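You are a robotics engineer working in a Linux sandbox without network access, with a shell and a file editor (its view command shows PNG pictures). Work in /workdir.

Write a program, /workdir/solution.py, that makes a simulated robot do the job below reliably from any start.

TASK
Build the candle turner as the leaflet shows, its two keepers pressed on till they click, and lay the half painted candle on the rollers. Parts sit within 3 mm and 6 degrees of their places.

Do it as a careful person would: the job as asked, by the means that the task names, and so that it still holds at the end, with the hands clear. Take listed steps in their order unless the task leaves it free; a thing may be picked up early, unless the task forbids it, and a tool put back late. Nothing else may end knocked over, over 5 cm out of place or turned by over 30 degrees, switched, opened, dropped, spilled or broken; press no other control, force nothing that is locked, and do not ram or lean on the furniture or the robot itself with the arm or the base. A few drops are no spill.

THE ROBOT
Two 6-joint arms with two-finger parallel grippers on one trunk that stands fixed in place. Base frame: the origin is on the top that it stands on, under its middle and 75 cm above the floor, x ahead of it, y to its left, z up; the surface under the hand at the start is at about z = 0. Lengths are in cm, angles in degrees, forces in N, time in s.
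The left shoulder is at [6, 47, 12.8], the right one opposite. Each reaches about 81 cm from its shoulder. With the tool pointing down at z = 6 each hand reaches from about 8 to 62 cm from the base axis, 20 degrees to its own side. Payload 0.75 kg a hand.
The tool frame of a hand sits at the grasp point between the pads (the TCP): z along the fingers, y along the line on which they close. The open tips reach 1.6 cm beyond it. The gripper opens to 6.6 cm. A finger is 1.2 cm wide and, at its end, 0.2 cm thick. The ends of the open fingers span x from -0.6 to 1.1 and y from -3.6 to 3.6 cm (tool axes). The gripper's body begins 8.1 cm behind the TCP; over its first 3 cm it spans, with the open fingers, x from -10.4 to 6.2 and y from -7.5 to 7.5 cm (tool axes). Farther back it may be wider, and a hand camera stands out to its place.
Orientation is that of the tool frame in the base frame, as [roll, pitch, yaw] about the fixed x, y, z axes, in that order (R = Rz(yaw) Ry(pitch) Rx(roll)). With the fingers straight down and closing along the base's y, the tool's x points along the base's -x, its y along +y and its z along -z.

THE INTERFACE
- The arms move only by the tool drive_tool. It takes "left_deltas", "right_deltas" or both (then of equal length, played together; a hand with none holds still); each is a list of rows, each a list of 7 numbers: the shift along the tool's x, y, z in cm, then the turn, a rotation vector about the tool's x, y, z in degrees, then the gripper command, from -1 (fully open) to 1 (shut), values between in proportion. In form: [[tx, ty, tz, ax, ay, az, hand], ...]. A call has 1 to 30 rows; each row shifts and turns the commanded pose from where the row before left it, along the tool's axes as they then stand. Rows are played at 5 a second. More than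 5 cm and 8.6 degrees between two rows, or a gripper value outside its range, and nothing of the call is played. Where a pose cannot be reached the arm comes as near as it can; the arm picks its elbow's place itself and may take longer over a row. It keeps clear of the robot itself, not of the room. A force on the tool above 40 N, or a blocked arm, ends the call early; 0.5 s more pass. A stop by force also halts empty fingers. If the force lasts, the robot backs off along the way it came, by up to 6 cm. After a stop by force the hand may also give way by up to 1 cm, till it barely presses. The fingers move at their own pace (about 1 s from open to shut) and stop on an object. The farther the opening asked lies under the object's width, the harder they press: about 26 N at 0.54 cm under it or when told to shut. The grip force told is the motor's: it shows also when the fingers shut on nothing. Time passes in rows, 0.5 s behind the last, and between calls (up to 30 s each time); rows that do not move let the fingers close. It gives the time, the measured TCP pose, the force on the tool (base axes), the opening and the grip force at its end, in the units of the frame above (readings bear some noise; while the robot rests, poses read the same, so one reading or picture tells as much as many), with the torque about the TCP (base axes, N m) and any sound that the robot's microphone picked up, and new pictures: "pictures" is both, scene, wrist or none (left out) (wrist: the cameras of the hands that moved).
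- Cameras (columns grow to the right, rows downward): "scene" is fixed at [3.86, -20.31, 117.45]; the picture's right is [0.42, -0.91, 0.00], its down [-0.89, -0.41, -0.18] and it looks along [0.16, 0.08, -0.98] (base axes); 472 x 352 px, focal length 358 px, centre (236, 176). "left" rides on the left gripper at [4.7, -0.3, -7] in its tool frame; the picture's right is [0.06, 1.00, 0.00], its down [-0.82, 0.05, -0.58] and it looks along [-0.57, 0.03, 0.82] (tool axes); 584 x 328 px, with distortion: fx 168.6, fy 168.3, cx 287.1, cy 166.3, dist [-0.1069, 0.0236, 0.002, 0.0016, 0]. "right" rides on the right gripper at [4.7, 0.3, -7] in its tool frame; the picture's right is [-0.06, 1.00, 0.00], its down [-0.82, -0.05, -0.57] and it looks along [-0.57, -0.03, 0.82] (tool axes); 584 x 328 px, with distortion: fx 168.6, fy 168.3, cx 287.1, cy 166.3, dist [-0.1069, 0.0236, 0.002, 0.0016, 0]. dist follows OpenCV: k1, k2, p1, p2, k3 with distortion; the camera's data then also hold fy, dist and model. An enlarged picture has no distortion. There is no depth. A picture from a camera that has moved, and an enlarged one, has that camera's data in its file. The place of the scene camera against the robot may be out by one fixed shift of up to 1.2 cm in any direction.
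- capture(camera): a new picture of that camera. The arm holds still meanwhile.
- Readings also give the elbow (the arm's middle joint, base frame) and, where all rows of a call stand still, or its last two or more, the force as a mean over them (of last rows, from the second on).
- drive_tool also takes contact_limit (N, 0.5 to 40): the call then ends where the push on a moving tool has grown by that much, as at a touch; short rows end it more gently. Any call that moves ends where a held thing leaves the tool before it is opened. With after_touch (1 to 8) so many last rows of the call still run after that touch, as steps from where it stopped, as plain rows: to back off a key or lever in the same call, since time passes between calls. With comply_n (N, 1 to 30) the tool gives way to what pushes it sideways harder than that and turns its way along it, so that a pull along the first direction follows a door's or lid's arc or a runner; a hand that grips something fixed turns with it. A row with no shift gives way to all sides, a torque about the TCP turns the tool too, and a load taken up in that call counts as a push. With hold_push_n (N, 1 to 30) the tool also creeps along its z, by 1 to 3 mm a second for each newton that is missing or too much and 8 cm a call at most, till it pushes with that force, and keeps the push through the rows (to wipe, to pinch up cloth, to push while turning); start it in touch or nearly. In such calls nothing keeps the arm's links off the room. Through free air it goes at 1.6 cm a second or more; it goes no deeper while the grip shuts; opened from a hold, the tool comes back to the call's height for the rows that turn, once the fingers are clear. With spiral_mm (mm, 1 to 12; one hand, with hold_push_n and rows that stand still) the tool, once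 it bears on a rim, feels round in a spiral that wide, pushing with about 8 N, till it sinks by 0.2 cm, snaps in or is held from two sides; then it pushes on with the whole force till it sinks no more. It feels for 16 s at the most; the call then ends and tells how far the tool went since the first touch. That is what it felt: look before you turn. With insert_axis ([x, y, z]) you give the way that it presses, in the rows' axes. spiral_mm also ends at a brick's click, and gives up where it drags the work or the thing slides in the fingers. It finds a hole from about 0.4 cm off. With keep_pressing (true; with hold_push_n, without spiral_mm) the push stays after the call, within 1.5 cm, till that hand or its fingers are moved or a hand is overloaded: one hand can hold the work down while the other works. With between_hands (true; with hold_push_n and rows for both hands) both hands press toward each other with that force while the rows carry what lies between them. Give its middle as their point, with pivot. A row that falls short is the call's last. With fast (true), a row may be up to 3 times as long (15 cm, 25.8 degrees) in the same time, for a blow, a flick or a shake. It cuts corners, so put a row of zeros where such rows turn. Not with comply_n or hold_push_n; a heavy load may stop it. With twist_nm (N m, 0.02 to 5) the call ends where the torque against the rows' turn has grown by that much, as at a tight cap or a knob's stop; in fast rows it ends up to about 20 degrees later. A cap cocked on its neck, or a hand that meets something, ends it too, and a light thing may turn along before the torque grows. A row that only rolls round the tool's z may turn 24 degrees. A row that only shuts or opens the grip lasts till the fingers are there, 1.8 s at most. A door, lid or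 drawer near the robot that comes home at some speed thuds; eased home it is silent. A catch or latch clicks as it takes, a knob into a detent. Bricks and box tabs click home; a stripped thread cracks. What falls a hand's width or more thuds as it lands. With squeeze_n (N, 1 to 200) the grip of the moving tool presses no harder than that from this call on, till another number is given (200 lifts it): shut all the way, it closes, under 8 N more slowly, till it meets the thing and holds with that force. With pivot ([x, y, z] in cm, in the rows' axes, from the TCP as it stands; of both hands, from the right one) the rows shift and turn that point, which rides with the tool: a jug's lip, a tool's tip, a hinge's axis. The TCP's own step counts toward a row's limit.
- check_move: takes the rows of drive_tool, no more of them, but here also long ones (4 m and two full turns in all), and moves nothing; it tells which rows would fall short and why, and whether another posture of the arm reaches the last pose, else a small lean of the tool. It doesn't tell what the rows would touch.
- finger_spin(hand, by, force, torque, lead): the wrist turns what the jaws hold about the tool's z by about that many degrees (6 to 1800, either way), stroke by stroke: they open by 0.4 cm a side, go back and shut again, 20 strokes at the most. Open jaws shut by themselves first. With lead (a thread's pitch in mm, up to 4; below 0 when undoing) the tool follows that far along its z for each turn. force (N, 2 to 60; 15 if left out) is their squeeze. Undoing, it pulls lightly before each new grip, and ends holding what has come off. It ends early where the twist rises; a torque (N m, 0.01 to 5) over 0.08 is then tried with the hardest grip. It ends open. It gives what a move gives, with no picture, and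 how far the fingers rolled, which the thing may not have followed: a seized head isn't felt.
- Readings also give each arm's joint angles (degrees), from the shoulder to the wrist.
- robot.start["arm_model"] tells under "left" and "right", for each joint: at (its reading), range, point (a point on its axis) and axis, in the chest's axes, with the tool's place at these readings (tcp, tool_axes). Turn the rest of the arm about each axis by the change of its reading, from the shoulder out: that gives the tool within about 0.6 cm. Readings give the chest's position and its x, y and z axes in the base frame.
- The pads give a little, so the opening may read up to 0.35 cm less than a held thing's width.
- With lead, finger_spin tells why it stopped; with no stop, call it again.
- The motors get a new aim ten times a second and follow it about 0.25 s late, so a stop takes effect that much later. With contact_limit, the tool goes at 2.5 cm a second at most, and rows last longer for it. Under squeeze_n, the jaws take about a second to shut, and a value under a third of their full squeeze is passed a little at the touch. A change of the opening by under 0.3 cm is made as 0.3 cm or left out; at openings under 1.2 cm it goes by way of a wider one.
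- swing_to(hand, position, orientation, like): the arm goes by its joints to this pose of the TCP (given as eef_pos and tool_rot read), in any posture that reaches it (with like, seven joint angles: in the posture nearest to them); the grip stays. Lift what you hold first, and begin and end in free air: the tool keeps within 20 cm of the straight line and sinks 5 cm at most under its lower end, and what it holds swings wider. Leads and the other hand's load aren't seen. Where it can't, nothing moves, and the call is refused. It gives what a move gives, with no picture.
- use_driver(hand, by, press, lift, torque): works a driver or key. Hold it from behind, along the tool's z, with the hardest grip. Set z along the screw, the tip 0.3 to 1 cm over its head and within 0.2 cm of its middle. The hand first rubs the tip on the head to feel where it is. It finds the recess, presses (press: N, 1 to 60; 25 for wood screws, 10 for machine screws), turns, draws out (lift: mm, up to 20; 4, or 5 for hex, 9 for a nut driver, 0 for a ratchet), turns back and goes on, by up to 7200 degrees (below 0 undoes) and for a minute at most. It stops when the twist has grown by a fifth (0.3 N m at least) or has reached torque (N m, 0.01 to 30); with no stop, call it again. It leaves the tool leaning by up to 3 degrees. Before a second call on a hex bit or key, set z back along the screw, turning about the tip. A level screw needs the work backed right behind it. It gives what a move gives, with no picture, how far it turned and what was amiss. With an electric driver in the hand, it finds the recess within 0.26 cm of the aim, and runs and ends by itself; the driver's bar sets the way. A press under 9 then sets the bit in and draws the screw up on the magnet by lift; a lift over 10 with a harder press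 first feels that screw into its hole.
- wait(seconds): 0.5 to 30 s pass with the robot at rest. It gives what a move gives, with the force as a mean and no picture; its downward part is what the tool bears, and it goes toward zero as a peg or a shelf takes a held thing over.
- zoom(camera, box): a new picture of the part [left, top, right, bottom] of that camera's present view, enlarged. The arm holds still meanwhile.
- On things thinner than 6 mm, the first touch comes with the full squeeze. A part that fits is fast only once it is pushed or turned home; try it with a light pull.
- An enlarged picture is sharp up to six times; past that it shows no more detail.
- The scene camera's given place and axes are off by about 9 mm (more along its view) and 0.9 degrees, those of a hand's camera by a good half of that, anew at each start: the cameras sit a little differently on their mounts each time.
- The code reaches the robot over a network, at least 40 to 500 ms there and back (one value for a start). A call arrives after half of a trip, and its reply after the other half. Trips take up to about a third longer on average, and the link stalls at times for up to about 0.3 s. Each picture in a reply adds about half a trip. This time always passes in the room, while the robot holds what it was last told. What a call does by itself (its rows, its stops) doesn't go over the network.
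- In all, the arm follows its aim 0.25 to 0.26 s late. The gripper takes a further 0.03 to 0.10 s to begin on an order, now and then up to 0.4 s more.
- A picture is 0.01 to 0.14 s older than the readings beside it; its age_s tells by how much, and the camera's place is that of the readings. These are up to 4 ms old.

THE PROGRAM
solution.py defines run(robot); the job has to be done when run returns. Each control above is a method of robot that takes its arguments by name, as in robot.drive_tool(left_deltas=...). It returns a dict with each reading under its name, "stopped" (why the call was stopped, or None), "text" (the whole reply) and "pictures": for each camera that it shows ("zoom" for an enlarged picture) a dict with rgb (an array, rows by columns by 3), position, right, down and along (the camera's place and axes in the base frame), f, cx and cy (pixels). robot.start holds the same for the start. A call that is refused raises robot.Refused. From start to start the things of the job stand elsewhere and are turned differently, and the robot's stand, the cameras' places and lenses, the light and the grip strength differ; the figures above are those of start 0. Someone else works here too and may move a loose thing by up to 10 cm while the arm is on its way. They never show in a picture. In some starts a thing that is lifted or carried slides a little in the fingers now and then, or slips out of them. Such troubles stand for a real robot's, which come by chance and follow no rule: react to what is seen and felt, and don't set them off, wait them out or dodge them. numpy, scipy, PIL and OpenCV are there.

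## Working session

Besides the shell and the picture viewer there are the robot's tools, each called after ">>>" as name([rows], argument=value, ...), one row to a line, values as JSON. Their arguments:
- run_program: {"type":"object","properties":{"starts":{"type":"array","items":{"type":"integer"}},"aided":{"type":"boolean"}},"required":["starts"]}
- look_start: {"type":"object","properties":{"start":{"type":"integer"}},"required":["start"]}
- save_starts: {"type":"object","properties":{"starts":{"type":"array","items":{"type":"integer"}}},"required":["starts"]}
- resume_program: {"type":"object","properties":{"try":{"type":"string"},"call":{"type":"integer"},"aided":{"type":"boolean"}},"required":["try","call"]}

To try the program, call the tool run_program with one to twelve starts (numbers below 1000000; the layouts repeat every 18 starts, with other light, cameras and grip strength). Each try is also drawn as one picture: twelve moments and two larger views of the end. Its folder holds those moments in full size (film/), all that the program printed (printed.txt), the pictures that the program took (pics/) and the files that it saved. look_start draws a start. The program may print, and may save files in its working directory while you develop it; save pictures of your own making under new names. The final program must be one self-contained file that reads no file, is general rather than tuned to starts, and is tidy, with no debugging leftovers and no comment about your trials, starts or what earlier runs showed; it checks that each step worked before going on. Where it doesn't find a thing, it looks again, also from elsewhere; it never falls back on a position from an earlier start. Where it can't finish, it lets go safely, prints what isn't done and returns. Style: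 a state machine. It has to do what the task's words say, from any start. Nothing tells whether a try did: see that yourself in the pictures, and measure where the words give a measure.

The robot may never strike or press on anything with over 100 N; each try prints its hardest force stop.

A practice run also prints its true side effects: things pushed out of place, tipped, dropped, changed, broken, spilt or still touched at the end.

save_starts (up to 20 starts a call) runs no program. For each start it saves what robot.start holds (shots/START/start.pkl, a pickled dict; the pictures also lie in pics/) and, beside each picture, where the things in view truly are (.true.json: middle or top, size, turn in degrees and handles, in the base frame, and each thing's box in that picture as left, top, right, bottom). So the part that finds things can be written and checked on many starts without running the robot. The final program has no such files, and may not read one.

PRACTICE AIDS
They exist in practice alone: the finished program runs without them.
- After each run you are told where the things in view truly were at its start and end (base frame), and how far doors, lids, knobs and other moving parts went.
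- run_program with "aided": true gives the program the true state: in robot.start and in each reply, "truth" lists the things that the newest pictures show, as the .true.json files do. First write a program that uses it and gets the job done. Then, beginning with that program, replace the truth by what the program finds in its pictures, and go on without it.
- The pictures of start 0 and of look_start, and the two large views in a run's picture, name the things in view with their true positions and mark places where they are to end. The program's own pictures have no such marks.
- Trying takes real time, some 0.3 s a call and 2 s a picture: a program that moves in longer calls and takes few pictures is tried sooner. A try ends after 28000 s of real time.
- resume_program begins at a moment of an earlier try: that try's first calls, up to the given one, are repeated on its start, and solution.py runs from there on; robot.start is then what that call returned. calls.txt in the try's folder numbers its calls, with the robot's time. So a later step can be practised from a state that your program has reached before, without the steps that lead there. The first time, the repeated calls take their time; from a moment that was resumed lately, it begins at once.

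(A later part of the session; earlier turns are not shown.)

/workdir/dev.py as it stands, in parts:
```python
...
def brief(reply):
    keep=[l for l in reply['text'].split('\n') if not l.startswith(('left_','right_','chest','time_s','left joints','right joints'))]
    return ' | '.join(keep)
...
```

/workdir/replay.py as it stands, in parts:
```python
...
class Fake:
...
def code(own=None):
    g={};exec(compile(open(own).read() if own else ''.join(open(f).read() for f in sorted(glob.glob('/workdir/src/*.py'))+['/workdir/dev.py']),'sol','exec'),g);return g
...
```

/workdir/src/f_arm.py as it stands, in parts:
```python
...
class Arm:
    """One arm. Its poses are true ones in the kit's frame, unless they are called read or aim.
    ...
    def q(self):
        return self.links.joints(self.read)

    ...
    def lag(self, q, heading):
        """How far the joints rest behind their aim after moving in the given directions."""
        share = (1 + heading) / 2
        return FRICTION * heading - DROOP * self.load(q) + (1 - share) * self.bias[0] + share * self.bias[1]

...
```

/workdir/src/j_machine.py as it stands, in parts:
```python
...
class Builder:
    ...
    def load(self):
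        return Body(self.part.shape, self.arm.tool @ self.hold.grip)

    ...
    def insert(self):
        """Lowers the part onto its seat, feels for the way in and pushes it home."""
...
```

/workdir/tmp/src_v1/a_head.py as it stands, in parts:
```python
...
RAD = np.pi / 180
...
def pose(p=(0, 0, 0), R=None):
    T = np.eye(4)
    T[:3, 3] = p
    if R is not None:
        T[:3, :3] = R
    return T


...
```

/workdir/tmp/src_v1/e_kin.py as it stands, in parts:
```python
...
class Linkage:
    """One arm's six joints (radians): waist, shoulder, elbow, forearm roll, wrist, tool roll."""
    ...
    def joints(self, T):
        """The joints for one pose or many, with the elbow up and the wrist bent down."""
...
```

```bash
cd /workdir && awk '$1>=48' runs/014_start0/trace.txt | grep -v " cal " | cut -c1-330
```

```text
 48   69   move r [ 5.2 17.4  8.1] [ 0.02 -0.05 -0.42] [-0.5  0.2  0. ] w1.29 [ 1.  3. -7.]
 48   69 == bring left post 
 49   71   move r [ 1.8  8.7 11.1] [0.18 0.27 0.85] [ 1.1 -0.6 -0.4] w1.29 [ 6. 12.  0.]
 50   73   move r [1.7 8.5 9.8] [0.16 0.03 0.85] [ 1.  -0.6  0. ] w1.29 [1. 2. 3.]
 51   73   load 0.69 [ 0.02 -0.01 -0.  ] [-0.8 -0.2  0.3] vs target [0.18 0.11 3.26] [ 1.8 -0.8 -0.1]
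 52   75   move r [1.7 8.6 8.7] [0.12 0.04 0.45] [ 0.7 -0.4 -0.1] w1.29 [-4. -8. -1.]
 53   75   load 0.70 [ 0.01 -0.   -0.08] [ 0.  -0.4  0. ] vs target [0.12 0.1  2.12] [ 0.6 -0.7 -0.3]
 53   75 == insert left post 
 54   78   move r [1.7 8.5 7.2] [ 0.03 -0.02 -0.01] [ 0.2  0.3 -0.1] w1.29 [-0. -0.  2.]
 54   78   miss 0.04 0.64 0.3 fit 0.69
 56   80   load 0.70 [-0.07  0.01  0.08] [ 0.6 -0.6 -0.1] vs target [ 0.17  0.07 -0.  ] [ 0.  -0.7  0. ]
 56   80   miss 0.15 -0.00 0.7 fit 0.65
 57   83   grip w2.60 0.0
 58   85   move r [1.8 8.3 8.7] [ 0.11 -0.28 -0.88] [-0.8  0.5 -0.4] w2.60 [ 1.  2. -6.]
 59   86 == check left post 
 60   87   move r [ 1.8  8.5 11.7] [-0.01  0.14 -0.07] [0.  0.2 0.2] w6.60 [ 1.  1. -5.]
 61   87   miss 0.26 -0.11 2.6 fit 0.79
 61   87 == choose left post 
 61   87 == prepare drive roller 
 61   87   plan right [-10.01  24.51   2.97] r[-1.  0. -0.] tilt 8 w1.8 open 3.6 seat
 61   87 == approach drive roller 
 62   92   move r [-10.1  24.1  11.3] [-0.07 -0.13  0.14] [-0.2 -0.2 -0.3] w6.60 [ -5. -16.  -3.]
 63   92   refine 0.85 [-0.04 -0.09  0.02] [ 0.6 -0.   0.3] [-10.06  24.42   3.  ] r[-0. -0.  0.]
 64   95   move r [-10.1  24.1   6.6] [-0.09 -0.03 -0.11] [-0.2  0.1  0.1] w3.59 [0. 2. 3.]
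 65   95   refine 0.84 [-0.01  0.03 -0.01] [0.1 0.  0. ] [-10.07  24.45   2.99] r[-0. -0.  0.]
 66   97   move r [-10.1  24.1   4.2] [-0.05 -0.02  0.02] [ 0.2  0.1 -0. ] w3.59 [-0.  2.  4.]
 66   97 == grasp drive roller 
 67   99   grip w1.68 25.7
 68  100   move r [-10.   24.1   6.2] [ 0.04  0.03 -0.39] [-0.3  0.  -0.1] w1.68 [ 1.  2. -7.]
 68  100 == bring drive roller 
 69  105   move r [ 0.4 -0.5 14.8] [ 0.01 -0.14  1.08] [ 1.4 -0.5 -0. ] w1.68 [ 8.  7. -0.]
 70  106   move r [ 0.6 -0.4 12.4] [ 0.24 -0.01  0.76] [ 1.3 -0.3 -0.2] w1.68 [ 0. -0.  3.]
 71  108   move r [ 0.2 -0.2 10.5] [-0.19  0.2   0.15] [ 0.1 -0.1  0.3] w1.68 [-0. -1.  2.]
 72  108   load 0.84 [0.02 0.   0.05] [-0.  -0.3 -0.1] vs target [-0.21  0.18  2.8 ] [ 0.5 -0.2  0.3]
 73  110   move r [ 0.4 -0.4  9.7] [ 0.02 -0.02  0.04] [ 0.3 -0.2 -0.1] w1.68 [1. 2. 3.]
 74  110   load 0.84 [-0.    0.01  0.  ] [-0.  -0.3 -0.1] vs target [ 0.01 -0.01  1.98] [ 0.7 -0.2  0. ]
 74  110 == lay drive roller 
 75  112   move r [ 0.5 -0.4  8.7] [ 0.07 -0.01  0.25] [ 0.4 -0.2  0. ] w1.68 [1. 0. 4.]
 76  114   move r [ 0.4 -0.4  7.9] [ 0.04 -0.08  0.12] [ 0.2 -0.2 -0.1] w1.68 [1. 1. 3.]
 77  114   load 0.79 [-0.   -0.01 -0.01] [ 0.  -0.3  0.2] vs target [ 0.05 -0.08  0.25] [ 0.6 -0.2 -0.3]
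 77  114   miss 0.09 0.24 0.6 fit 0.77
 78  116   grip w2.48 0.0
 79  118   move r [ 0.4 -0.5 11.6] [-0.06 -0.04  0.77] [ 0.6 -0.6  0. ] w2.48 [ 1.  1. -6.]
 80  119 == check drive roller 
 81  121   move r [ 0.4 -0.4 14.8] [-0.04  0.03  0.17] [-0.  -0.1  0.4] w6.60 [ 0.  1. -6.]
 82  121   miss 0.05 -0.05 0.3 fit 0.95
 82  121 == choose drive roller 
 82  121 == prepare plain roller 
 82  121   plan right [-3.96 23.98  2.97] r[-2. -0.  0.] tilt 15 w1.8 open 3.6 seat
 82  121 == approach plain roller 
 83  124   move r [-3.9 24.1 11.3] [0.06 0.15 0.11] [ 0.  -0.   0.2] w6.60 [ -6. -16.  -3.]
 84  124   refine 0.86 [ 0.    0.01 -0.02] [ 1.8  0.  -0. ] [-3.96 23.99  2.95] r[-0. -0.  0.]
 85  127   move r [-4.1 23.7  5.6] [-0.13 -0.27 -1.06] [-0.8  0.3 -0.2] w3.61 [ 8. 17. -2.]
 86  127   refine 0.91 [ 0.01 -0.01  0.02] [ 0.2  0.  -0. ] [-3.95 23.98  2.97] r[0. 0. 0.]
 87  129   move r [-3.9 24.   4.2] [0.03 0.02 0.03] [-0.2  0.2 -0.3] w3.61 [-1. -1.  2.]
 87  129 == grasp plain roller 
 88  131   grip w1.68 26.0
 89  132   move r [-3.7 23.9  6.1] [ 0.19 -0.1  -0.43] [-0.7  0.1 -0.3] w1.68 [ 1.  2. -6.]
 89  132 == bring plain roller 
 90  136   move r [ 2.5  0.1 12.9] [-0.06  0.05  0.74] [ 1.4 -0.6  0.1] w1.68 [ 9.  7. -1.]
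 91  137   move r [ 2.4  0.1 12.4] [-0.16  0.13  0.72] [ 1.1 -0.4  0.2] w1.68 [-1. -0.  3.]
 92  139   move r [ 2.5  0.1 10.7] [-0.04  0.05  0.4 ] [ 0.6 -0.5  0.2] w1.68 [-1. -0.  1.]
 93  139   load 0.97 [-0.02  0.01 -0.06] [0.1 0.5 0.1] vs target [-0.07  0.06  3.16] [ 0.2 -0.6  0. ]
 94  141   move r [2.7 0.2 9.8] [0.05 0.22 0.31] [ 0.6 -0.2 -0.4] w1.68 [0. 1. 3.]
 95  141   load 1.00 [ 0.01 -0.01  0.01] [-0.  -0.3  0.1] vs target [0.07 0.23 2.23] [ 0.9 -0.2 -0.5]
 95  141 == lay plain roller 
 96  144   move r [2.6 0.  8.7] [0.01 0.02 0.16] [ 0.4 -0.2  0.3] w1.68 [1. 1. 4.]
 97  145   move r [ 2.6 -0.   8.1] [ 0.06 -0.07  0.12] [ 0.1 -0.2  0.1] w1.68 [0. 0. 2.]
 98  145   load 0.96 [ 0.    0.01 -0.  ] [-0.   0.4 -0.1] vs target [ 0.03 -0.05  0.52] [-0.3 -0.2  0.2]
 98  145   miss 0.06 0.52 0.4 fit 0.96
 99  147   grip w2.46 0.0
100  149   move r [ 2.8 -0.  11.5] [0.05 0.06 0.5 ] [ 0.7 -0.6  0.2] w2.48 [-0.  2. -5.]
101  150 == check plain roller 
102  151   move r [ 2.9 -0.2 14.4] [0.03 0.04 0.09] [-0.1  0.1  0.5] w6.60 [ 1.  1. -6.]
103  151   miss 0.02 -0.03 0.2 fit 0.77
103  151 == choose plain roller 
103  151 == prepare right keeper 
103  151   plan right [ 12.94 -30.48   0.9 ] r[-2.  1. 74.] tilt 1 w1.6 open 3.4 seat
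103  151 == approach right keeper 
104  155   move r [ 12.8 -30.1   9.8] [-0.19 -0.03 -0.16] [0.  0.3 0.2] w6.60 [-1. -0.  2.]
105  155   refine 0.93 [ 0.09 -0.02 -0.07] [1.1 0.3 0.8] [ 13.03 -30.49   0.83] r[-0.  0. 75.]
106  158   move r [ 13.2 -30.2   5.5] [ 0.12 -0.07  0.03] [-0.1 -0.  -0.2] w3.40 [1. 0. 3.]
107  158   refine 0.83 [-0.02  0.01 -0.02] [-0.5  0.1  0.2] [ 13.01 -30.48   0.81] r[-1.  1. 75.]
108  160   move r [ 13.1 -30.2   2.8] [-0.01 -0.04 -0.08] [-0.2  0.  -0.2] w3.40 [1. 1. 3.]
108  160 == grasp right keeper 
109  162   grip w1.52 25.7
110  163   move r [ 13.  -30.    5.3] [-0.09  0.12  0.07] [-0.   0.   0.1] w1.52 [ 1. -0. -6.]
110  163 == bring right keeper 
111  168   move r [ 2.  -8.5 12.9] [ 0.15 -0.03  0.03] [-0.2  0.   0.2] w1.52 [ 7.  6. -0.]
112  170   move r [ 1.6 -8.6 11.4] [-0.18 -0.1  -0.13] [-0.1  0.3  0.1] w1.52 [1. 1. 3.]
113  170   load 0.85 [ 0.04 -0.01 -0.02] [ 0.   0.8 -0.1] vs target [-0.22 -0.13  1.88] [-0.2  1.1  0.2]
114  172   move r [ 1.8 -8.3 10.8] [-0.02  0.16  0.01] [ 0.2  0.3 -0.4] w1.52 [1. 0. 3.]
115  172   load 0.75 [ 0.04 -0.   -0.06] [-0.   0.6 -0.1] vs target [-0.06  0.1   1.29] [ 0.2  0.9 -0.3]
115  172 == insert right keeper 
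116  174   move r [ 1.9 -8.2 10.1] [0.1  0.25 0.39] [ 0.3 -0.8  0.2] w1.54 [ 1.  2. 16.]
116  174   miss 0.27 0.64 0.9 fit 0.74
117  178    ! the right tool went since the first touch: [0.19, -0.01, -1.63] | heard: snap | stopped in row 3 (right hand): it sank and bears again, or is held from two sides; the commanded pose is now the measured one
118  178   load 0.66 [ 0.02  0.06 -0.61] [ 0.  -5.3  0.4] vs target [ 0.34  0.23 -0.39] [ 0.8 -7.3  0. ]
118  178   miss 0.33 -0.39 7.3 fit 0.68
119  180   grip w2.67 0.0
120  181   move r [ 2.1 -8.3 11.4] [-0.03  0.01 -0.13] [-0.  -0.  -0.2] w2.78 [ 0.  0. -6.]
121  182 == check right keeper 
122  184   move r [ 2.1 -8.2 14.5] [-0.01 -0.02  0.08] [-0.  -0.   0.1] w6.60 [ 0.  0. -6.]
123  184   miss 0.34 0.06 1.9 fit 0.88
123  184 == finish right keeper 
124  188   move r [ -7.  -35.6  25. ] [-0.17  0.18  0.19] [ 0.  -0.2 -0.1] w6.60 [6. 0. 4.]
```

View /workdir/runs/014_start2/film.png

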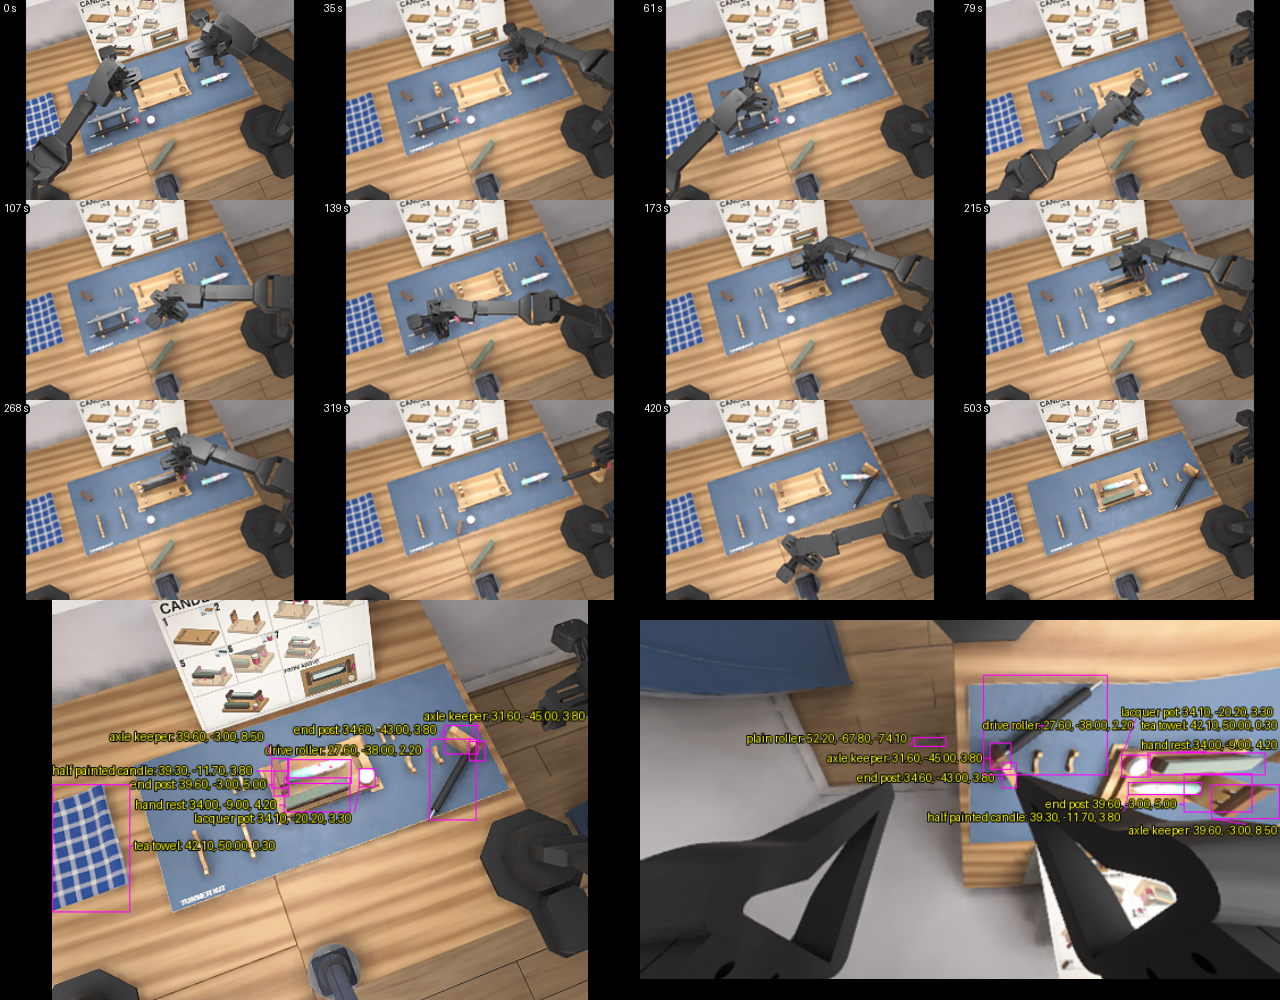

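```bash
cd /workdir && awk '$2>=140 && $2<=190' runs/014_start2/trace.txt | grep -v " cal " | cut -c1-200 | head -42; echo ...; awk '$2>=262 && $2<=300' runs/014_start2/trace.txt | grep -v " cal " | cut -c1-250
```

```text
 96  143   move r [ 0.5 -0.6 15. ] [0.1  0.12 1.28] [ 1.  -0.9 -0.2] w1.68 [10.  8. -0.]
 97  145   move r [ 0.5 -0.6 12.8] [0.09 0.07 1.07] [ 1.1 -0.8  0.1] w1.68 [2. 1. 4.]
 98  146   move r [ 0.4 -0.7 10.8] [ 0.04 -0.02  0.39] [ 0.5 -0.4  0. ] w1.68 [2. 1. 4.]
 99  146   load 0.91 [-0.08 -0.01  0.04] [-0.  -0.2  0. ] vs target [0.04 0.01 3.07] [ 0.7 -0.4 -0.1]
100  148   move r [ 0.3 -0.7 10. ] [-0.04  0.03  0.3 ] [ 0.5 -0.  -0. ] w1.68 [1. 1. 3.]
101  148   load 0.91 [ 0.   -0.    0.01] [0.  0.1 0. ] vs target [-0.06 -0.02  2.22] [ 0.4  0.  -0. ]
101  148 == lay drive roller 
102  150   move r [ 0.4 -0.6  8.9] [0.02 0.19 0.32] [ 0.1 -0.  -0. ] w1.68 [2. 1. 2.]
103  152   move r [ 0.5 -0.6  8.3] [0.1  0.14 0.39] [0.  0.1 0. ] w1.68 [1. 1. 4.]
104  152   load 0.94 [-0.11 -0.    0.  ] [ 0.  -0.3  0. ] vs target [0.09 0.18 0.51] [ 0.3  0.  -0. ]
104  152   miss 0.20 0.51 0.3 fit 0.91
105  153   grip w2.48 0.0
106  155   move r [ 0.7 -0.6 12.3] [0.27 0.04 1.05] [ 0.7 -0.6  0.2] w2.48 [ 1.  0. -7.]
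107  156 == check drive roller 
108  157   move r [ 0.9 -0.6 15.1] [ 0.02  0.01 -0.09] [-0.2  0.3  0.1] w6.54 [ 1. -0. -6.]
109  157   miss 0.08 -0.02 0.3 fit 0.92
109  157 == choose drive roller 
109  157 == prepare plain roller 
109  157   plan right [-3.92 24.04  2.95] r[1. 0. 1.] tilt 23 w1.8 open 3.6 seat
109  157 == approach plain roller 
110  160   move r [-4.  21.  11.3] [-0.09  0.07  0.2 ] [ 0.1 -0.2  0.1] w6.54 [-11. -18.  -3.]
111  160   refine 0.89 [-0.05 -0.02 -0.07] [-0.7 -0.  -0.1] [-3.97 24.02  2.88] r[0. 0. 0.]
112  162   move r [-3.9 20.9  6.7] [0.03 0.03 0.14] [ 0.2  0.1 -0. ] w3.55 [2. 3. 4.]
113  162   refine 0.82 [0.01 0.02 0.05] [ 0.4  0.  -0.2] [-3.96 24.04  2.93] r[1. 0. 0.]
114  163   move r [-3.9 20.9  4. ] [ 0.02 -0.01 -0.04] [-0.1 -0.1 -0. ] w3.55 [2. 3. 5.]
114  163 == grasp plain roller 
115  165   grip w1.67 33.4
116  166   move r [-4.  20.8  5.5] [-0.06 -0.04 -0.76] [-0.5  0.2  0.1] w1.67 [ 1.  2. -6.]
116  166 == bring plain roller 
117  170   move r [ 2.6 -3.1 14.2] [-0.01  0.07  1.2 ] [ 1.4 -0.6 -0. ] w1.66 [11.  8.  0.]
118  171   move r [ 2.6 -3.2 12.4] [0.06 0.   0.95] [ 1.1 -0.6 -0.1] w1.66 [-3. -2.  0.]
119  173   move r [ 2.4 -3.  10.6] [-0.16  0.12  0.46] [ 0.4 -0.2 -0.1] w1.66 [-4. -3.  0.]
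120  173   load 0.68 [-0.19 -0.02 -0.01] [-0.2 -0.7 -0.3] vs target [-0.16  0.23  3.27] [ 1.1 -0.   0.1]
121  175   move r [ 2.5 -3.2  9.9] [-0.06  0.17  0.54] [ 0.6 -0.3  0.3] w1.66 [1. 1. 4.]
122  175   load 0.57 [ 0.06 -0.01  0.09] [-0.   1.3  0. ] vs target [-0.06  0.07  2.31] [-0.8 -0.2  0.3]
122  175 == lay plain roller 
123  177   move r [ 2.6 -3.2  8.8] [0.02 0.17 0.42] [ 0.6 -0.3 -0.3] w1.66 [3. 2. 4.]
124  178   move r [ 2.8 -3.2  8.5] [0.21 0.11 0.64] [ 0.5 -0.8 -0. ] w1.66 [-1. -0.  6.]
125  178   load 0.53 [0.01 0.01 0.02] [ 0.  -0.4 -0.1] vs target [0.19 0.04 1.03] [ 0.8 -0.9 -0. ]
125  178   miss 0.20 1.03 0.8 fit 0.56
126  180   move r [ 2.8 -3.3 11.3] [0.06 0.05 0.82] [ 0.4 -0.8  0.2] w1.66 [ 0.  0. -8.]
126  180 == bring plain roller tries 1
...
205  262   move r [  3.8 -29.9   2.8] [-0.02 -0.02 -0.11] [-0.2  0.2 -0. ] w3.40 [2. 0. 3.]
205  262 == grasp right keeper 
206  264   grip w1.51 33.8
207  265   move r [  3.8 -29.9   5.2] [0.05 0.   0.09] [0.1 0.3 0.1] w1.51 [-0.  1. -7.]
207  265 == bring right keeper 
208  268   move r [ 1.7 -8.5 12.7] [-0.06 -0.01 -0.1 ] [-0.1  0.1  0.3] w1.51 [-9. -7. -3.]
209  269   move r [ 1.8 -8.5 11.4] [-0.    0.   -0.03] [0.1 0.1 0.1] w1.51 [1. 2. 4.]
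210  269   load 0.82 [-0.01 -0.02 -0.01] [ 0.   0.6 -0.2] vs target [-0.04 -0.05  1.98] [0.  0.6 0.2]
211  271   move r [ 1.8 -8.5 10.7] [0.01 0.02 0.05] [ 0.  -0.1 -0.1] w1.51 [1. 1. 4.]
212  271   load 0.80 [-0.01 -0.    0.02] [-0.2 -0.2 -0. ] vs target [0.03 0.01 1.25] [ 0.2 -0.3 -0.2]
212  271 == insert right keeper 
213  272   move r [ 1.7 -8.5  9.6] [-0.02  0.01 -0.09] [-0.2  0.2 -0. ] w1.51 [2. 1. 5.]
213  272   miss 0.03 0.16 0.3 fit 0.83
214  274    ! heard: snap
215  274   load 0.67 [ 0.    0.04 -0.49] [ 0.2 -6.7 -0.1] vs target [ 0.39  0.31 -0.46] [ 0.7 -7.7  0.1]
215  274   miss 0.42 -0.47 7.8 fit 0.72
216  281   grip w1.93 0.0
217  283   move r [ 1.7 -8.7  9.3] [-0.44 -0.42 -2.25] [-1.5  1.8 -0.3] w1.93 [-0. -1. -7.]
218  284 == check right keeper 
219  285   move r [ 1.6 -8.6 12.1] [-0.04  0.04 -0.25] [-0.2  0.2  0.1] w1.95 [ 0.  1. -8.]
220  285   miss 0.24 0.19 2.0 fit 0.33
220  285 == choose right keeper 
220  285 == prepare left keeper 
220  285   plan left [ 7.88 31.11  0.89] r[-1.  0. 30.] tilt 0 w1.6 open 3.4 [-13.   14.    0.9] r[  0.   0. -30.]
220  285 == approach left keeper 
221  289   move r [-12.4 -40.3  24.9] [-0.16  0.07  0.08] [-0.  -0.2  0. ] w1.96 [ 6. -2.  2.]
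222  294   move l [ 8.3 31.3 10. ] [ 0.11 -0.01  0.02] [-0.3 -0.2 -0.2] w6.60 [-9.  6. -0.]
223  294   refine 0.96 [ 0.02  0.03 -0.06] [0.2 0.3 0.1] [ 7.9  31.14  0.84] r[-0.  0. 31.]
224  295   move l [ 8.1 31.4  5.4] [-0.11  0.09 -0.08] [-0.   0.2  0.1] w3.40 [ 2. -0.  4.]
225  295   refine 0.98 [ 0.01  0.   -0.04] [ 0.1  0.1 -0.1] [ 7.91 31.15  0.79] r[-0.  0. 31.]
226  297   move l [ 8.4 31.3  3.3] [ 0.13 -0.05  0.4 ] [ 0.1 -0.3 -0.2] w3.35 [ 1.  0. 11.]
226  297 == grasp left keeper 
227  299   grip w1.52 32.8
228  300   move l [ 8.5 31.1  5.7] [ 0.04 -0.01 -0.08] [ 0.2  0.1 -0.4] w1.51 [ 2. -1. -5.]
228  300 == set_down left keeper 
```

```bash
cd /workdir && cat > tmp/lagdata.py <<'EOF'
import sys,os,pickle;sys.path.insert(0,'/workdir')
import replay,numpy as np
from scipy.spatial.transform import Rotation
g=replay.code();globals().update({k:v for k,v in g.items() if not k.startswith('__') and k!='run'})
def moves(d):
    """per drive call: side, call, q before, commanded joints per row, q after, options, force"""
    log=pickle.load(open(d+'/log.pkl','rb'))[0];st=log[0][2];out=[]
    def rd(r,s): return pose(r[s+'_eef_pos'],Rotation.from_euler('xyz',r[s+'_tool_rot'],degrees=True).as_matrix())
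    L={s:Linkage(st['arm_model'][s],np.array(st['chest position'])) for s in('left','right')}
    aim={s:None for s in L};q={s:L[s].joints(rd(st,s)) for s in L}
    for i,(name,k,r) in enumerate(log):
        if isinstance(r,str): continue
        if name=='swing_to':
            s=k['hand'];aim[s]=pose(k['position'],Rotation.from_euler('xyz',k['orientation'],degrees=True).as_matrix());q1=L[s].joints(rd(r,s))
            out.append((s,i,q[s],L[s].joints(aim[s])[None],q1,{'swing':1},r));q[s]=q1
        if name=='drive_tool':
            for s in L:
                if s+'_deltas' in k:
                    q1=L[s].joints(rd(r,s));qs=[]
                    if aim[s] is not None:
                        for row in k[s+'_deltas']:
                            aim[s]=aim[s]@pose(row[:3],Rotation.from_rotvec(np.array(row[3:6])*RAD).as_matrix());qs.append(L[s].joints(aim[s]))
                        opt={a:b for a,b in k.items() if 'deltas' not in a}
                        if r['stopped'] or 'hold_push_n' in k: aim[s]=None
                        else: out.append((s,i,q[s],np.array(qs),q1,opt,r))
                    q[s]=q1
    return L,out
if __name__=='__main__':
    np.set_printoptions(suppress=True,linewidth=200,precision=2)
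    L,out=moves(sys.argv[1])
    for s,i,q0,qs,q1,opt,r in out:
        if int(sys.argv[2])<=i<=int(sys.argv[3]): print(i,len(qs),'moved',(q1-q0)/RAD,'lag',(qs[-1]-q1)/RAD,'q',(q1/RAD).round())
EOF
python3 tmp/lagdata.py runs/014_start2 88 127
```

```text
88 21 moved [ 11.95   7.1  -13.2   15.14 -11.96 -78.78] lag [ 0.13 -0.65 -0.45  0.19 -0.36 -0.28] q [ 67.  49.  36.   9.  75. -23.]
89 2 moved [ 0.02 -0.27  4.11 -0.02 -3.11 -0.55] lag [-0.02 -2.33  0.02  0.34 -0.47 -0.28] q [ 67.  48.  40.   9.  72. -23.]
91 6 moved [ 0.01 -0.03  8.    0.82 -7.96 -1.81] lag [-0.05 -0.48 -0.23  0.15 -0.28  0.06] q [ 67.  48.  48.  10.  64. -25.]
93 5 moved [-0.07  1.    2.87  0.13 -3.91 -0.35] lag [-0.17 -0.55 -0.    0.34 -0.47 -0.09] q [ 67.  49.  51.  10.  60. -25.]
94 3 moved [-0.03  0.02  0.01  0.02 -0.03 -0.04] lag [-0.14 -0.57 -0.01  0.32 -0.44 -0.05] q [ 67.  49.  51.  10.  60. -25.]
95 4 moved [-0.13 -1.03 -2.03 -0.18  3.39  0.72] lag [-0.   -2.3  -1.5  -0.22  0.54  0.19] q [ 66.  48.  49.  10.  64. -25.]
96 17 moved [-26.86 -34.39  41.33   9.87  -1.65 -31.38] lag [-0.28 -1.62 -0.13  0.56 -0.16 -0.47] q [ 40.  14.  90.  20.  62. -56.]
97 4 moved [-0.14  1.1   2.75  1.   -3.47 -1.97] lag [ 0.   -0.15 -0.24  0.16 -0.07  0.04] q [ 39.  15.  93.  21.  59. -58.]
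98 6 moved [ 0.06  1.42  1.71  0.29 -2.35 -0.86] lag [ 0.15 -0.22 -0.41 -0.03  0.13  0.32] q [ 39.  16.  94.  21.  56. -59.]
100 4 moved [-0.01  0.63  0.71  0.33 -0.88 -0.41] lag [ 0.24 -0.12 -0.53 -0.2   0.13  0.56] q [ 39.  17.  95.  21.  55. -59.]
102 6 moved [ 0.24  1.2   0.37 -0.07 -1.34 -0.2 ] lag [ 0.07 -0.51  0.09  0.15 -0.33  0.07] q [ 40.  18.  95.  21.  54. -59.]
103 5 moved [-0.15  0.58  0.4   0.36 -0.77 -0.64] lag [-0.25 -0.54  0.31  0.13 -0.63  0.17] q [ 40.  19.  96.  22.  53. -60.]
105 2 moved [ 0.03  0.01 -0.02 -0.12  0.05  0.1 ] lag [-0.28 -0.55  0.33  0.24 -0.68  0.07] q [ 40.  19.  96.  22.  53. -60.]
106 5 moved [-0.29 -2.78 -3.85 -1.07  5.58  1.83] lag [ 0.06 -1.84 -0.78 -0.3  -0.03  0.45] q [ 39.  16.  92.  21.  59. -58.]
107 1 moved [ 0.05  0.01  0.02 -0.46 -0.28  0.55] lag [ 0.05 -0.14 -0.21  0.01 -0.05 -0.01] q [ 39.  16.  92.  20.  59. -58.]
108 4 moved [-0.03 -1.2  -4.02 -0.95  5.3   1.97] lag [ 0.06 -1.9  -0.66  0.01 -0.19  0.19] q [ 39.  15.  88.  19.  64. -56.]
110 10 moved [ 20.38  33.51 -49.16  -7.23  10.11  24.81] lag [ 0.01 -0.43 -0.74  0.09 -0.06  0.1 ] q [ 60.  48.  39.  12.  74. -31.]
112 6 moved [-0.04  0.97  6.82  0.4  -7.02 -1.33] lag [ 0.16 -0.43  0.08  0.05 -0.39 -0.08] q [ 60.  49.  46.  12.  67. -32.]
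114 5 moved [ 0.07  0.71  3.76  0.24 -4.61 -0.72] lag [ 0.13 -0.47  0.07  0.22 -0.36 -0.17] q [ 60.  50.  49.  13.  62. -33.]
115 3 moved [-0.    0.06  0.37  0.11 -0.39 -0.05] lag [ 0.13 -0.53 -0.3   0.11  0.03 -0.13] q [ 60.  50.  50.  13.  62. -33.]
116 4 moved [ 0.06 -0.42 -2.68 -0.46  3.54  0.86] lag [ 0.08 -2.65 -0.95  0.07  0.23  0.19] q [ 60.  50.  47.  12.  66. -32.]
117 16 moved [-24.53 -34.8   42.68   8.29  -2.11 -28.51] lag [-0.06 -1.98 -0.07  0.15 -0.22  0.02] q [ 35.  15.  90.  20.  64. -61.]
118 3 moved [-0.04  1.04  2.01  0.36 -2.78 -1.06] lag [ 0.31 -0.55 -0.16  0.03 -0.14  0.26] q [ 35.  16.  92.  21.  61. -62.]
119 6 moved [ 0.49  1.31  1.42 -0.16 -2.05 -0.1 ] lag [ 0.13 -0.51 -0.24  0.1  -0.23 -0.12] q [ 36.  17.  93.  21.  59. -62.]
121 4 moved [ 0.02  0.57  0.53 -0.36 -0.91 -0.3 ] lag [ 0.1  -0.39 -0.04 -0.24 -0.49  0.22] q [ 36.  18.  94.  20.  58. -62.]
123 6 moved [-0.47  0.38  1.93  2.03 -2.83 -1.72] lag [-0.14 -0.45 -0.03  0.36 -0.28 -0.24] q [ 35.  18.  96.  22.  55. -64.]
124 5 moved [-0.05  0.27  0.23 -0.19 -0.77 -0.56] lag [-0.08 -0.3   0.22  0.03 -0.36 -0.11] q [ 35.  18.  96.  22.  54. -64.]
126 3 moved [ 0.02 -2.4  -1.96 -1.04  3.24  1.47] lag [-0.19 -2.07 -0.96  0.09  0.43  0.  ] q [ 35.  16.  94.  21.  57. -63.]
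127 2 moved [ 0.05 -0.6  -3.28 -1.46  5.28  2.5 ] lag [ 0.15 -0.45 -0.81  0.26  0.1   0.03] q [ 35.  15.  91.  20.  63. -60.]
```

```bash
cd /workdir && cat > tmp/t8.py <<'EOF'
import sys,os;sys.path.insert(0,'/workdir')
import replay,numpy as np
d=sys.argv[1];r=replay.Fake(d,int(sys.argv[3]));g=replay.code(d+'/solution.py');g['SNAP']=False;os.chdir('/workdir/tmp/replay')
A=g['Arm'];of=A.follow;RAD=g['RAD']
def f(s,path,**k):
    o=of(s,path,**k);i=len(g['_T'][0].log)-1
    if i>=int(sys.argv[2]): print(i,'err',((s.q-path[-1])/RAD)[:5],'head',s.heading[1:3],'load',s.load(s.q)[1:3],'bias',(s.bias[:,1:3]/RAD).ravel(),'cmd-target',((s.links.joints(s.aim)-path[-1])/RAD)[1:3],s.synced)
    return o
A.follow=f
try: g['run'](r)
except replay.End: pass
EOF
python3 tmp/t8.py runs/014_start2 88 126
```

```text
Traceback (most recent call last):
  File "/workdir/tmp/t8.py", line 3, in <module>
    d=sys.argv[1];r=replay.Fake(d,int(sys.argv[3]));g=replay.code(d+'/solution.py');g['SNAP']=False;os.chdir('/workdir/tmp/replay')
                                                                                                    ~~~~~~~~^^^^^^^^^^^^^^^^^^^^^^^
FileNotFoundError: [Errno 2] No such file or directory: '/workdir/tmp/replay'
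```

```bash
cd /workdir && mkdir -p tmp/replay && python3 tmp/t8.py runs/014_start2 88 126
```

```text
88 err [ 0.02  0.12 -0.48  0.05 -0.01] head [ 1. -1.] load [1.48 1.09] bias [-0.11  0.32 -0.06  0.  ] cmd-target [-0.53 -0.93] True
89 err [ 0.05  0.29 -0.06 -0.12  0.1 ] head [-1.  1.] load [1.48 1.1 ] bias [-0.37  0.32 -0.06  0.06] cmd-target [-2.04 -0.05] True
91 err [ 0.05 -0.1   0.24  0.18 -0.18] head [1. 1.] load [1.47 1.09] bias [-0.37  0.32  0.03 -0.16] cmd-target [-0.58  0.01] True
93 err [ 0.04  0.06 -0.2  -0.17  0.18] head [1. 1.] load [1.48 1.08] bias [-0.37  0.32 -0.02  0.02] cmd-target [-0.49 -0.2 ] True
95 err [-0.14  0.01  0.82  0.17 -0.45] head [-1. -1.] load [1.47 1.09] bias [-0.38 -0.22 -0.02  0.02] cmd-target [-1.41  0.46] False
96 err [-0.03 -1.14 -0.58  0.12  0.35] head [-1.  1.] load [1.07 1.05] bias [ 0.19 -0.07 -0.01  0.3 ] cmd-target [-1.7  -0.01] False
97 err [-0.17 -1.15 -0.14  0.44  0.09] head [1. 1.] load [1.07 1.03] bias [ 0.19 -0.07  0.53  0.42] cmd-target [-0.2   0.29] False
98 err [-0.11 -0.56  0.19  0.23 -0.19] head [1. 1.] load [1.07 1.01] bias [ 0.19 -0.07  0.8   0.25] cmd-target [0.34 0.42] False
100 err [-0.1  -0.41  0.15  0.47 -0.02] head [1. 1.] load [1.07 1.  ] bias [ 0.19 -0.07  0.8   0.12] cmd-target [0.61 0.26] False
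102 err [ 0.17 -0.04 -0.58 -0.18  0.46] head [1. 1.] load [1.08 0.98] bias [ 0.19 -0.07  0.8   0.12] cmd-target [0.6  0.13] False
103 err [ 0.02 -0.02 -0.79 -0.15  0.77] head [1. 1.] load [1.09 0.98] bias [ 0.19 -0.07  0.8   0.12] cmd-target [0.6  0.13] False
106 err [-0.3  -0.66 -0.93  0.17  0.86] head [-1. -1.] load [1.08 1.02] bias [0.73 0.47 0.8  0.12] cmd-target [-1.41 -1.03] False
108 err [-0.04  0.31 -0.32  0.03  0.37] head [-1. -1.] load [1.08 1.05] bias [-0.28  0.29  0.    0.  ] cmd-target [-1.59 -0.98] True
110 err [ 0.14 -0.09 -0.18 -0.11  0.1 ] head [ 1. -1.] load [1.47 1.09] bias [-0.08  0.18  0.05  0.  ] cmd-target [-0.52 -0.92] True
112 err [-0.08 -0.05 -0.12  0.23  0.04] head [1. 1.] load [1.48 1.09] bias [-0.08  0.18  0.09  0.11] cmd-target [-0.48 -0.04] True
114 err [ 0.02  0.03  0.   -0.15 -0.03] head [1. 1.] load [1.48 1.08] bias [-0.08  0.18  0.06  0.1 ] cmd-target [-0.44  0.07] True
116 err [ 0.05  0.64  0.12 -0.05 -0.23] head [-1. -1.] load [1.48 1.08] bias [-0.62  0.07  0.06  0.1 ] cmd-target [-0.6  -0.26] False
117 err [-0.28 -1.26 -0.15  0.88  0.31] head [-1.  1.] load [1.07 1.03] bias [0.11 0.02 0.02 0.1 ] cmd-target [-1.78  0.02] False
118 err [-0.31 -1.11  0.05  0.74  0.07] head [1. 1.] load [1.07 1.02] bias [0.11 0.02 0.56 0.06] cmd-target [-0.18  0.1 ] False
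119 err [ 0.18 -0.63  0.11  0.13  0.09] head [1. 1.] load [1.08 1.  ] bias [ 0.11  0.02  0.8  -0.04] cmd-target [0.36 0.06] False
121 err [ 0.06 -0.51 -0.18  0.35  0.27] head [1. 1.] load [1.08 0.99] bias [0.11 0.02 0.8  0.12] cmd-target [ 0.6  -0.03] False
123 err [ 0.04 -0.45  0.    0.38 -0.17] head [1. 1.] load [1.08 0.98] bias [0.11 0.02 0.8  0.12] cmd-target [0.6  0.13] False
124 err [-0.01 -0.61 -0.25 -0.06 -0.1 ] head [1. 1.] load [1.08 0.98] bias [0.11 0.02 0.8  0.12] cmd-target [0.6  0.14] False
retries ['plain roller:bring']
```

```bash
cd /workdir && cat > tmp/t9.py <<'EOF'
exec(open('/workdir/tmp/lagdata.py').read().split("if __name__")[0])
import glob,collections,re
rows=[];msgs=collections.Counter()
class A: pass
for d in sorted(glob.glob('runs/01[234]_*'))+sys.argv[1:]:
    L,out=moves(d);a=A()
    for name,k,r in pickle.load(open(d+'/log.pkl','rb'))[0][1:]:
        if name!='zoom': msgs[re.sub(r'[-\d.]+','#',r if isinstance(r,str) else brief(r))]+=1
    last={}
    for s,i,q0,qs,q1,opt,r in out:
        a.links=L[s];ld=Arm.load(a,q1)
        if not opt and len(qs)>=2:
            for j in range(6):
                mv=(q1[j]-q0[j])/RAD;c=qs[:,j]/RAD;h=np.sign(mv)
                if abs(mv)>.5 and (np.diff(c)*h>-.02).all(): rows.append((hash(d+s)%100000,j,h,ld[j],(qs[-1,j]-q1[j])/RAD,abs(c[-1]-c[-2]),abs(mv)))
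R=np.array(rows);pickle.dump(R,open('tmp/lag.pkl','wb'))
for m,c in msgs.items(): print(c,m)
for j in range(6):
    x=R[R[:,1]==j];h,ld,y=x[:,2],x[:,3],x[:,4]
    for nm,X in (('old',np.c_[h,-ld]),('new',np.c_[h,-ld,h*abs(ld),np.ones(len(h))]),('speed',np.c_[h,-ld,h*abs(ld),h*np.minimum(x[:,5],1.5)])):
        w=np.ones(len(y))
        for _ in range(8): c=np.linalg.lstsq(X*w[:,None],y*w,rcond=1e-6)[0];e=y-X@c;w=1/np.sqrt(1+(e/.2)**2)
        print(j,len(y),nm,c.round(2),'mad %.2f p90 %.2f'%(1.48*np.median(abs(e)),np.percentile(abs(e),90)),end=' | ')
    print()
EOF
python3 tmp/t9.py
```

```text
759 
1 the right tool went since the first touch: [#, #, #] | heard: snap | stopped in row # (right hand): it sank and bears again, or is held from two sides; the commanded pose is now the measured one
2 heard: snap
1 heard: thud
1 heard: thud, thud
3 the right tool went since the first touch: [#, #, #]
0 352 old [0.15 0.  ] mad 0.14 p90 0.25 | 0 352 new [ 0.15  0.    0.   -0.  ] mad 0.14 p90 0.25 | 0 352 speed [0.15 0.   0.   0.  ] mad 0.14 p90 0.25 | 
1 508 old [0.66 0.88] mad 0.20 p90 0.40 | 1 508 new [0.08 0.97 0.6  0.04] mad 0.15 p90 0.25 | 1 508 speed [-0.04  0.94  0.7   0.09] mad 0.15 p90 0.24 | 
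2 571 old [0.42 0.47] mad 0.24 p90 0.40 | 2 571 new [ 0.12 -0.17  0.31 -0.65] mad 0.23 p90 0.42 | 2 571 speed [0.27 0.46 0.06 0.19] mad 0.22 p90 0.40 | 
3 374 old [0.13 0.45] mad 0.16 p90 0.23 | 3 374 new [0.12 0.43 0.09 0.01] mad 0.16 p90 0.23 | 3 374 speed [0.11 0.45 0.   0.1 ] mad 0.16 p90 0.24 | 
4 590 old [0.18 0.47] mad 0.19 p90 0.34 | 4 590 new [ 0.23  0.61 -0.47 -0.01] mad 0.18 p90 0.34 | 4 590 speed [ 0.19  0.59 -0.46  0.1 ] mad 0.18 p90 0.33 | 
5 485 old [ 0.19 -0.  ] mad 0.22 p90 0.38 | 5 485 new [ 0.19  0.   -0.    0.  ] mad 0.22 p90 0.38 | 5 485 speed [0.09 0.   0.   0.11] mad 0.22 p90 0.36 | 
```

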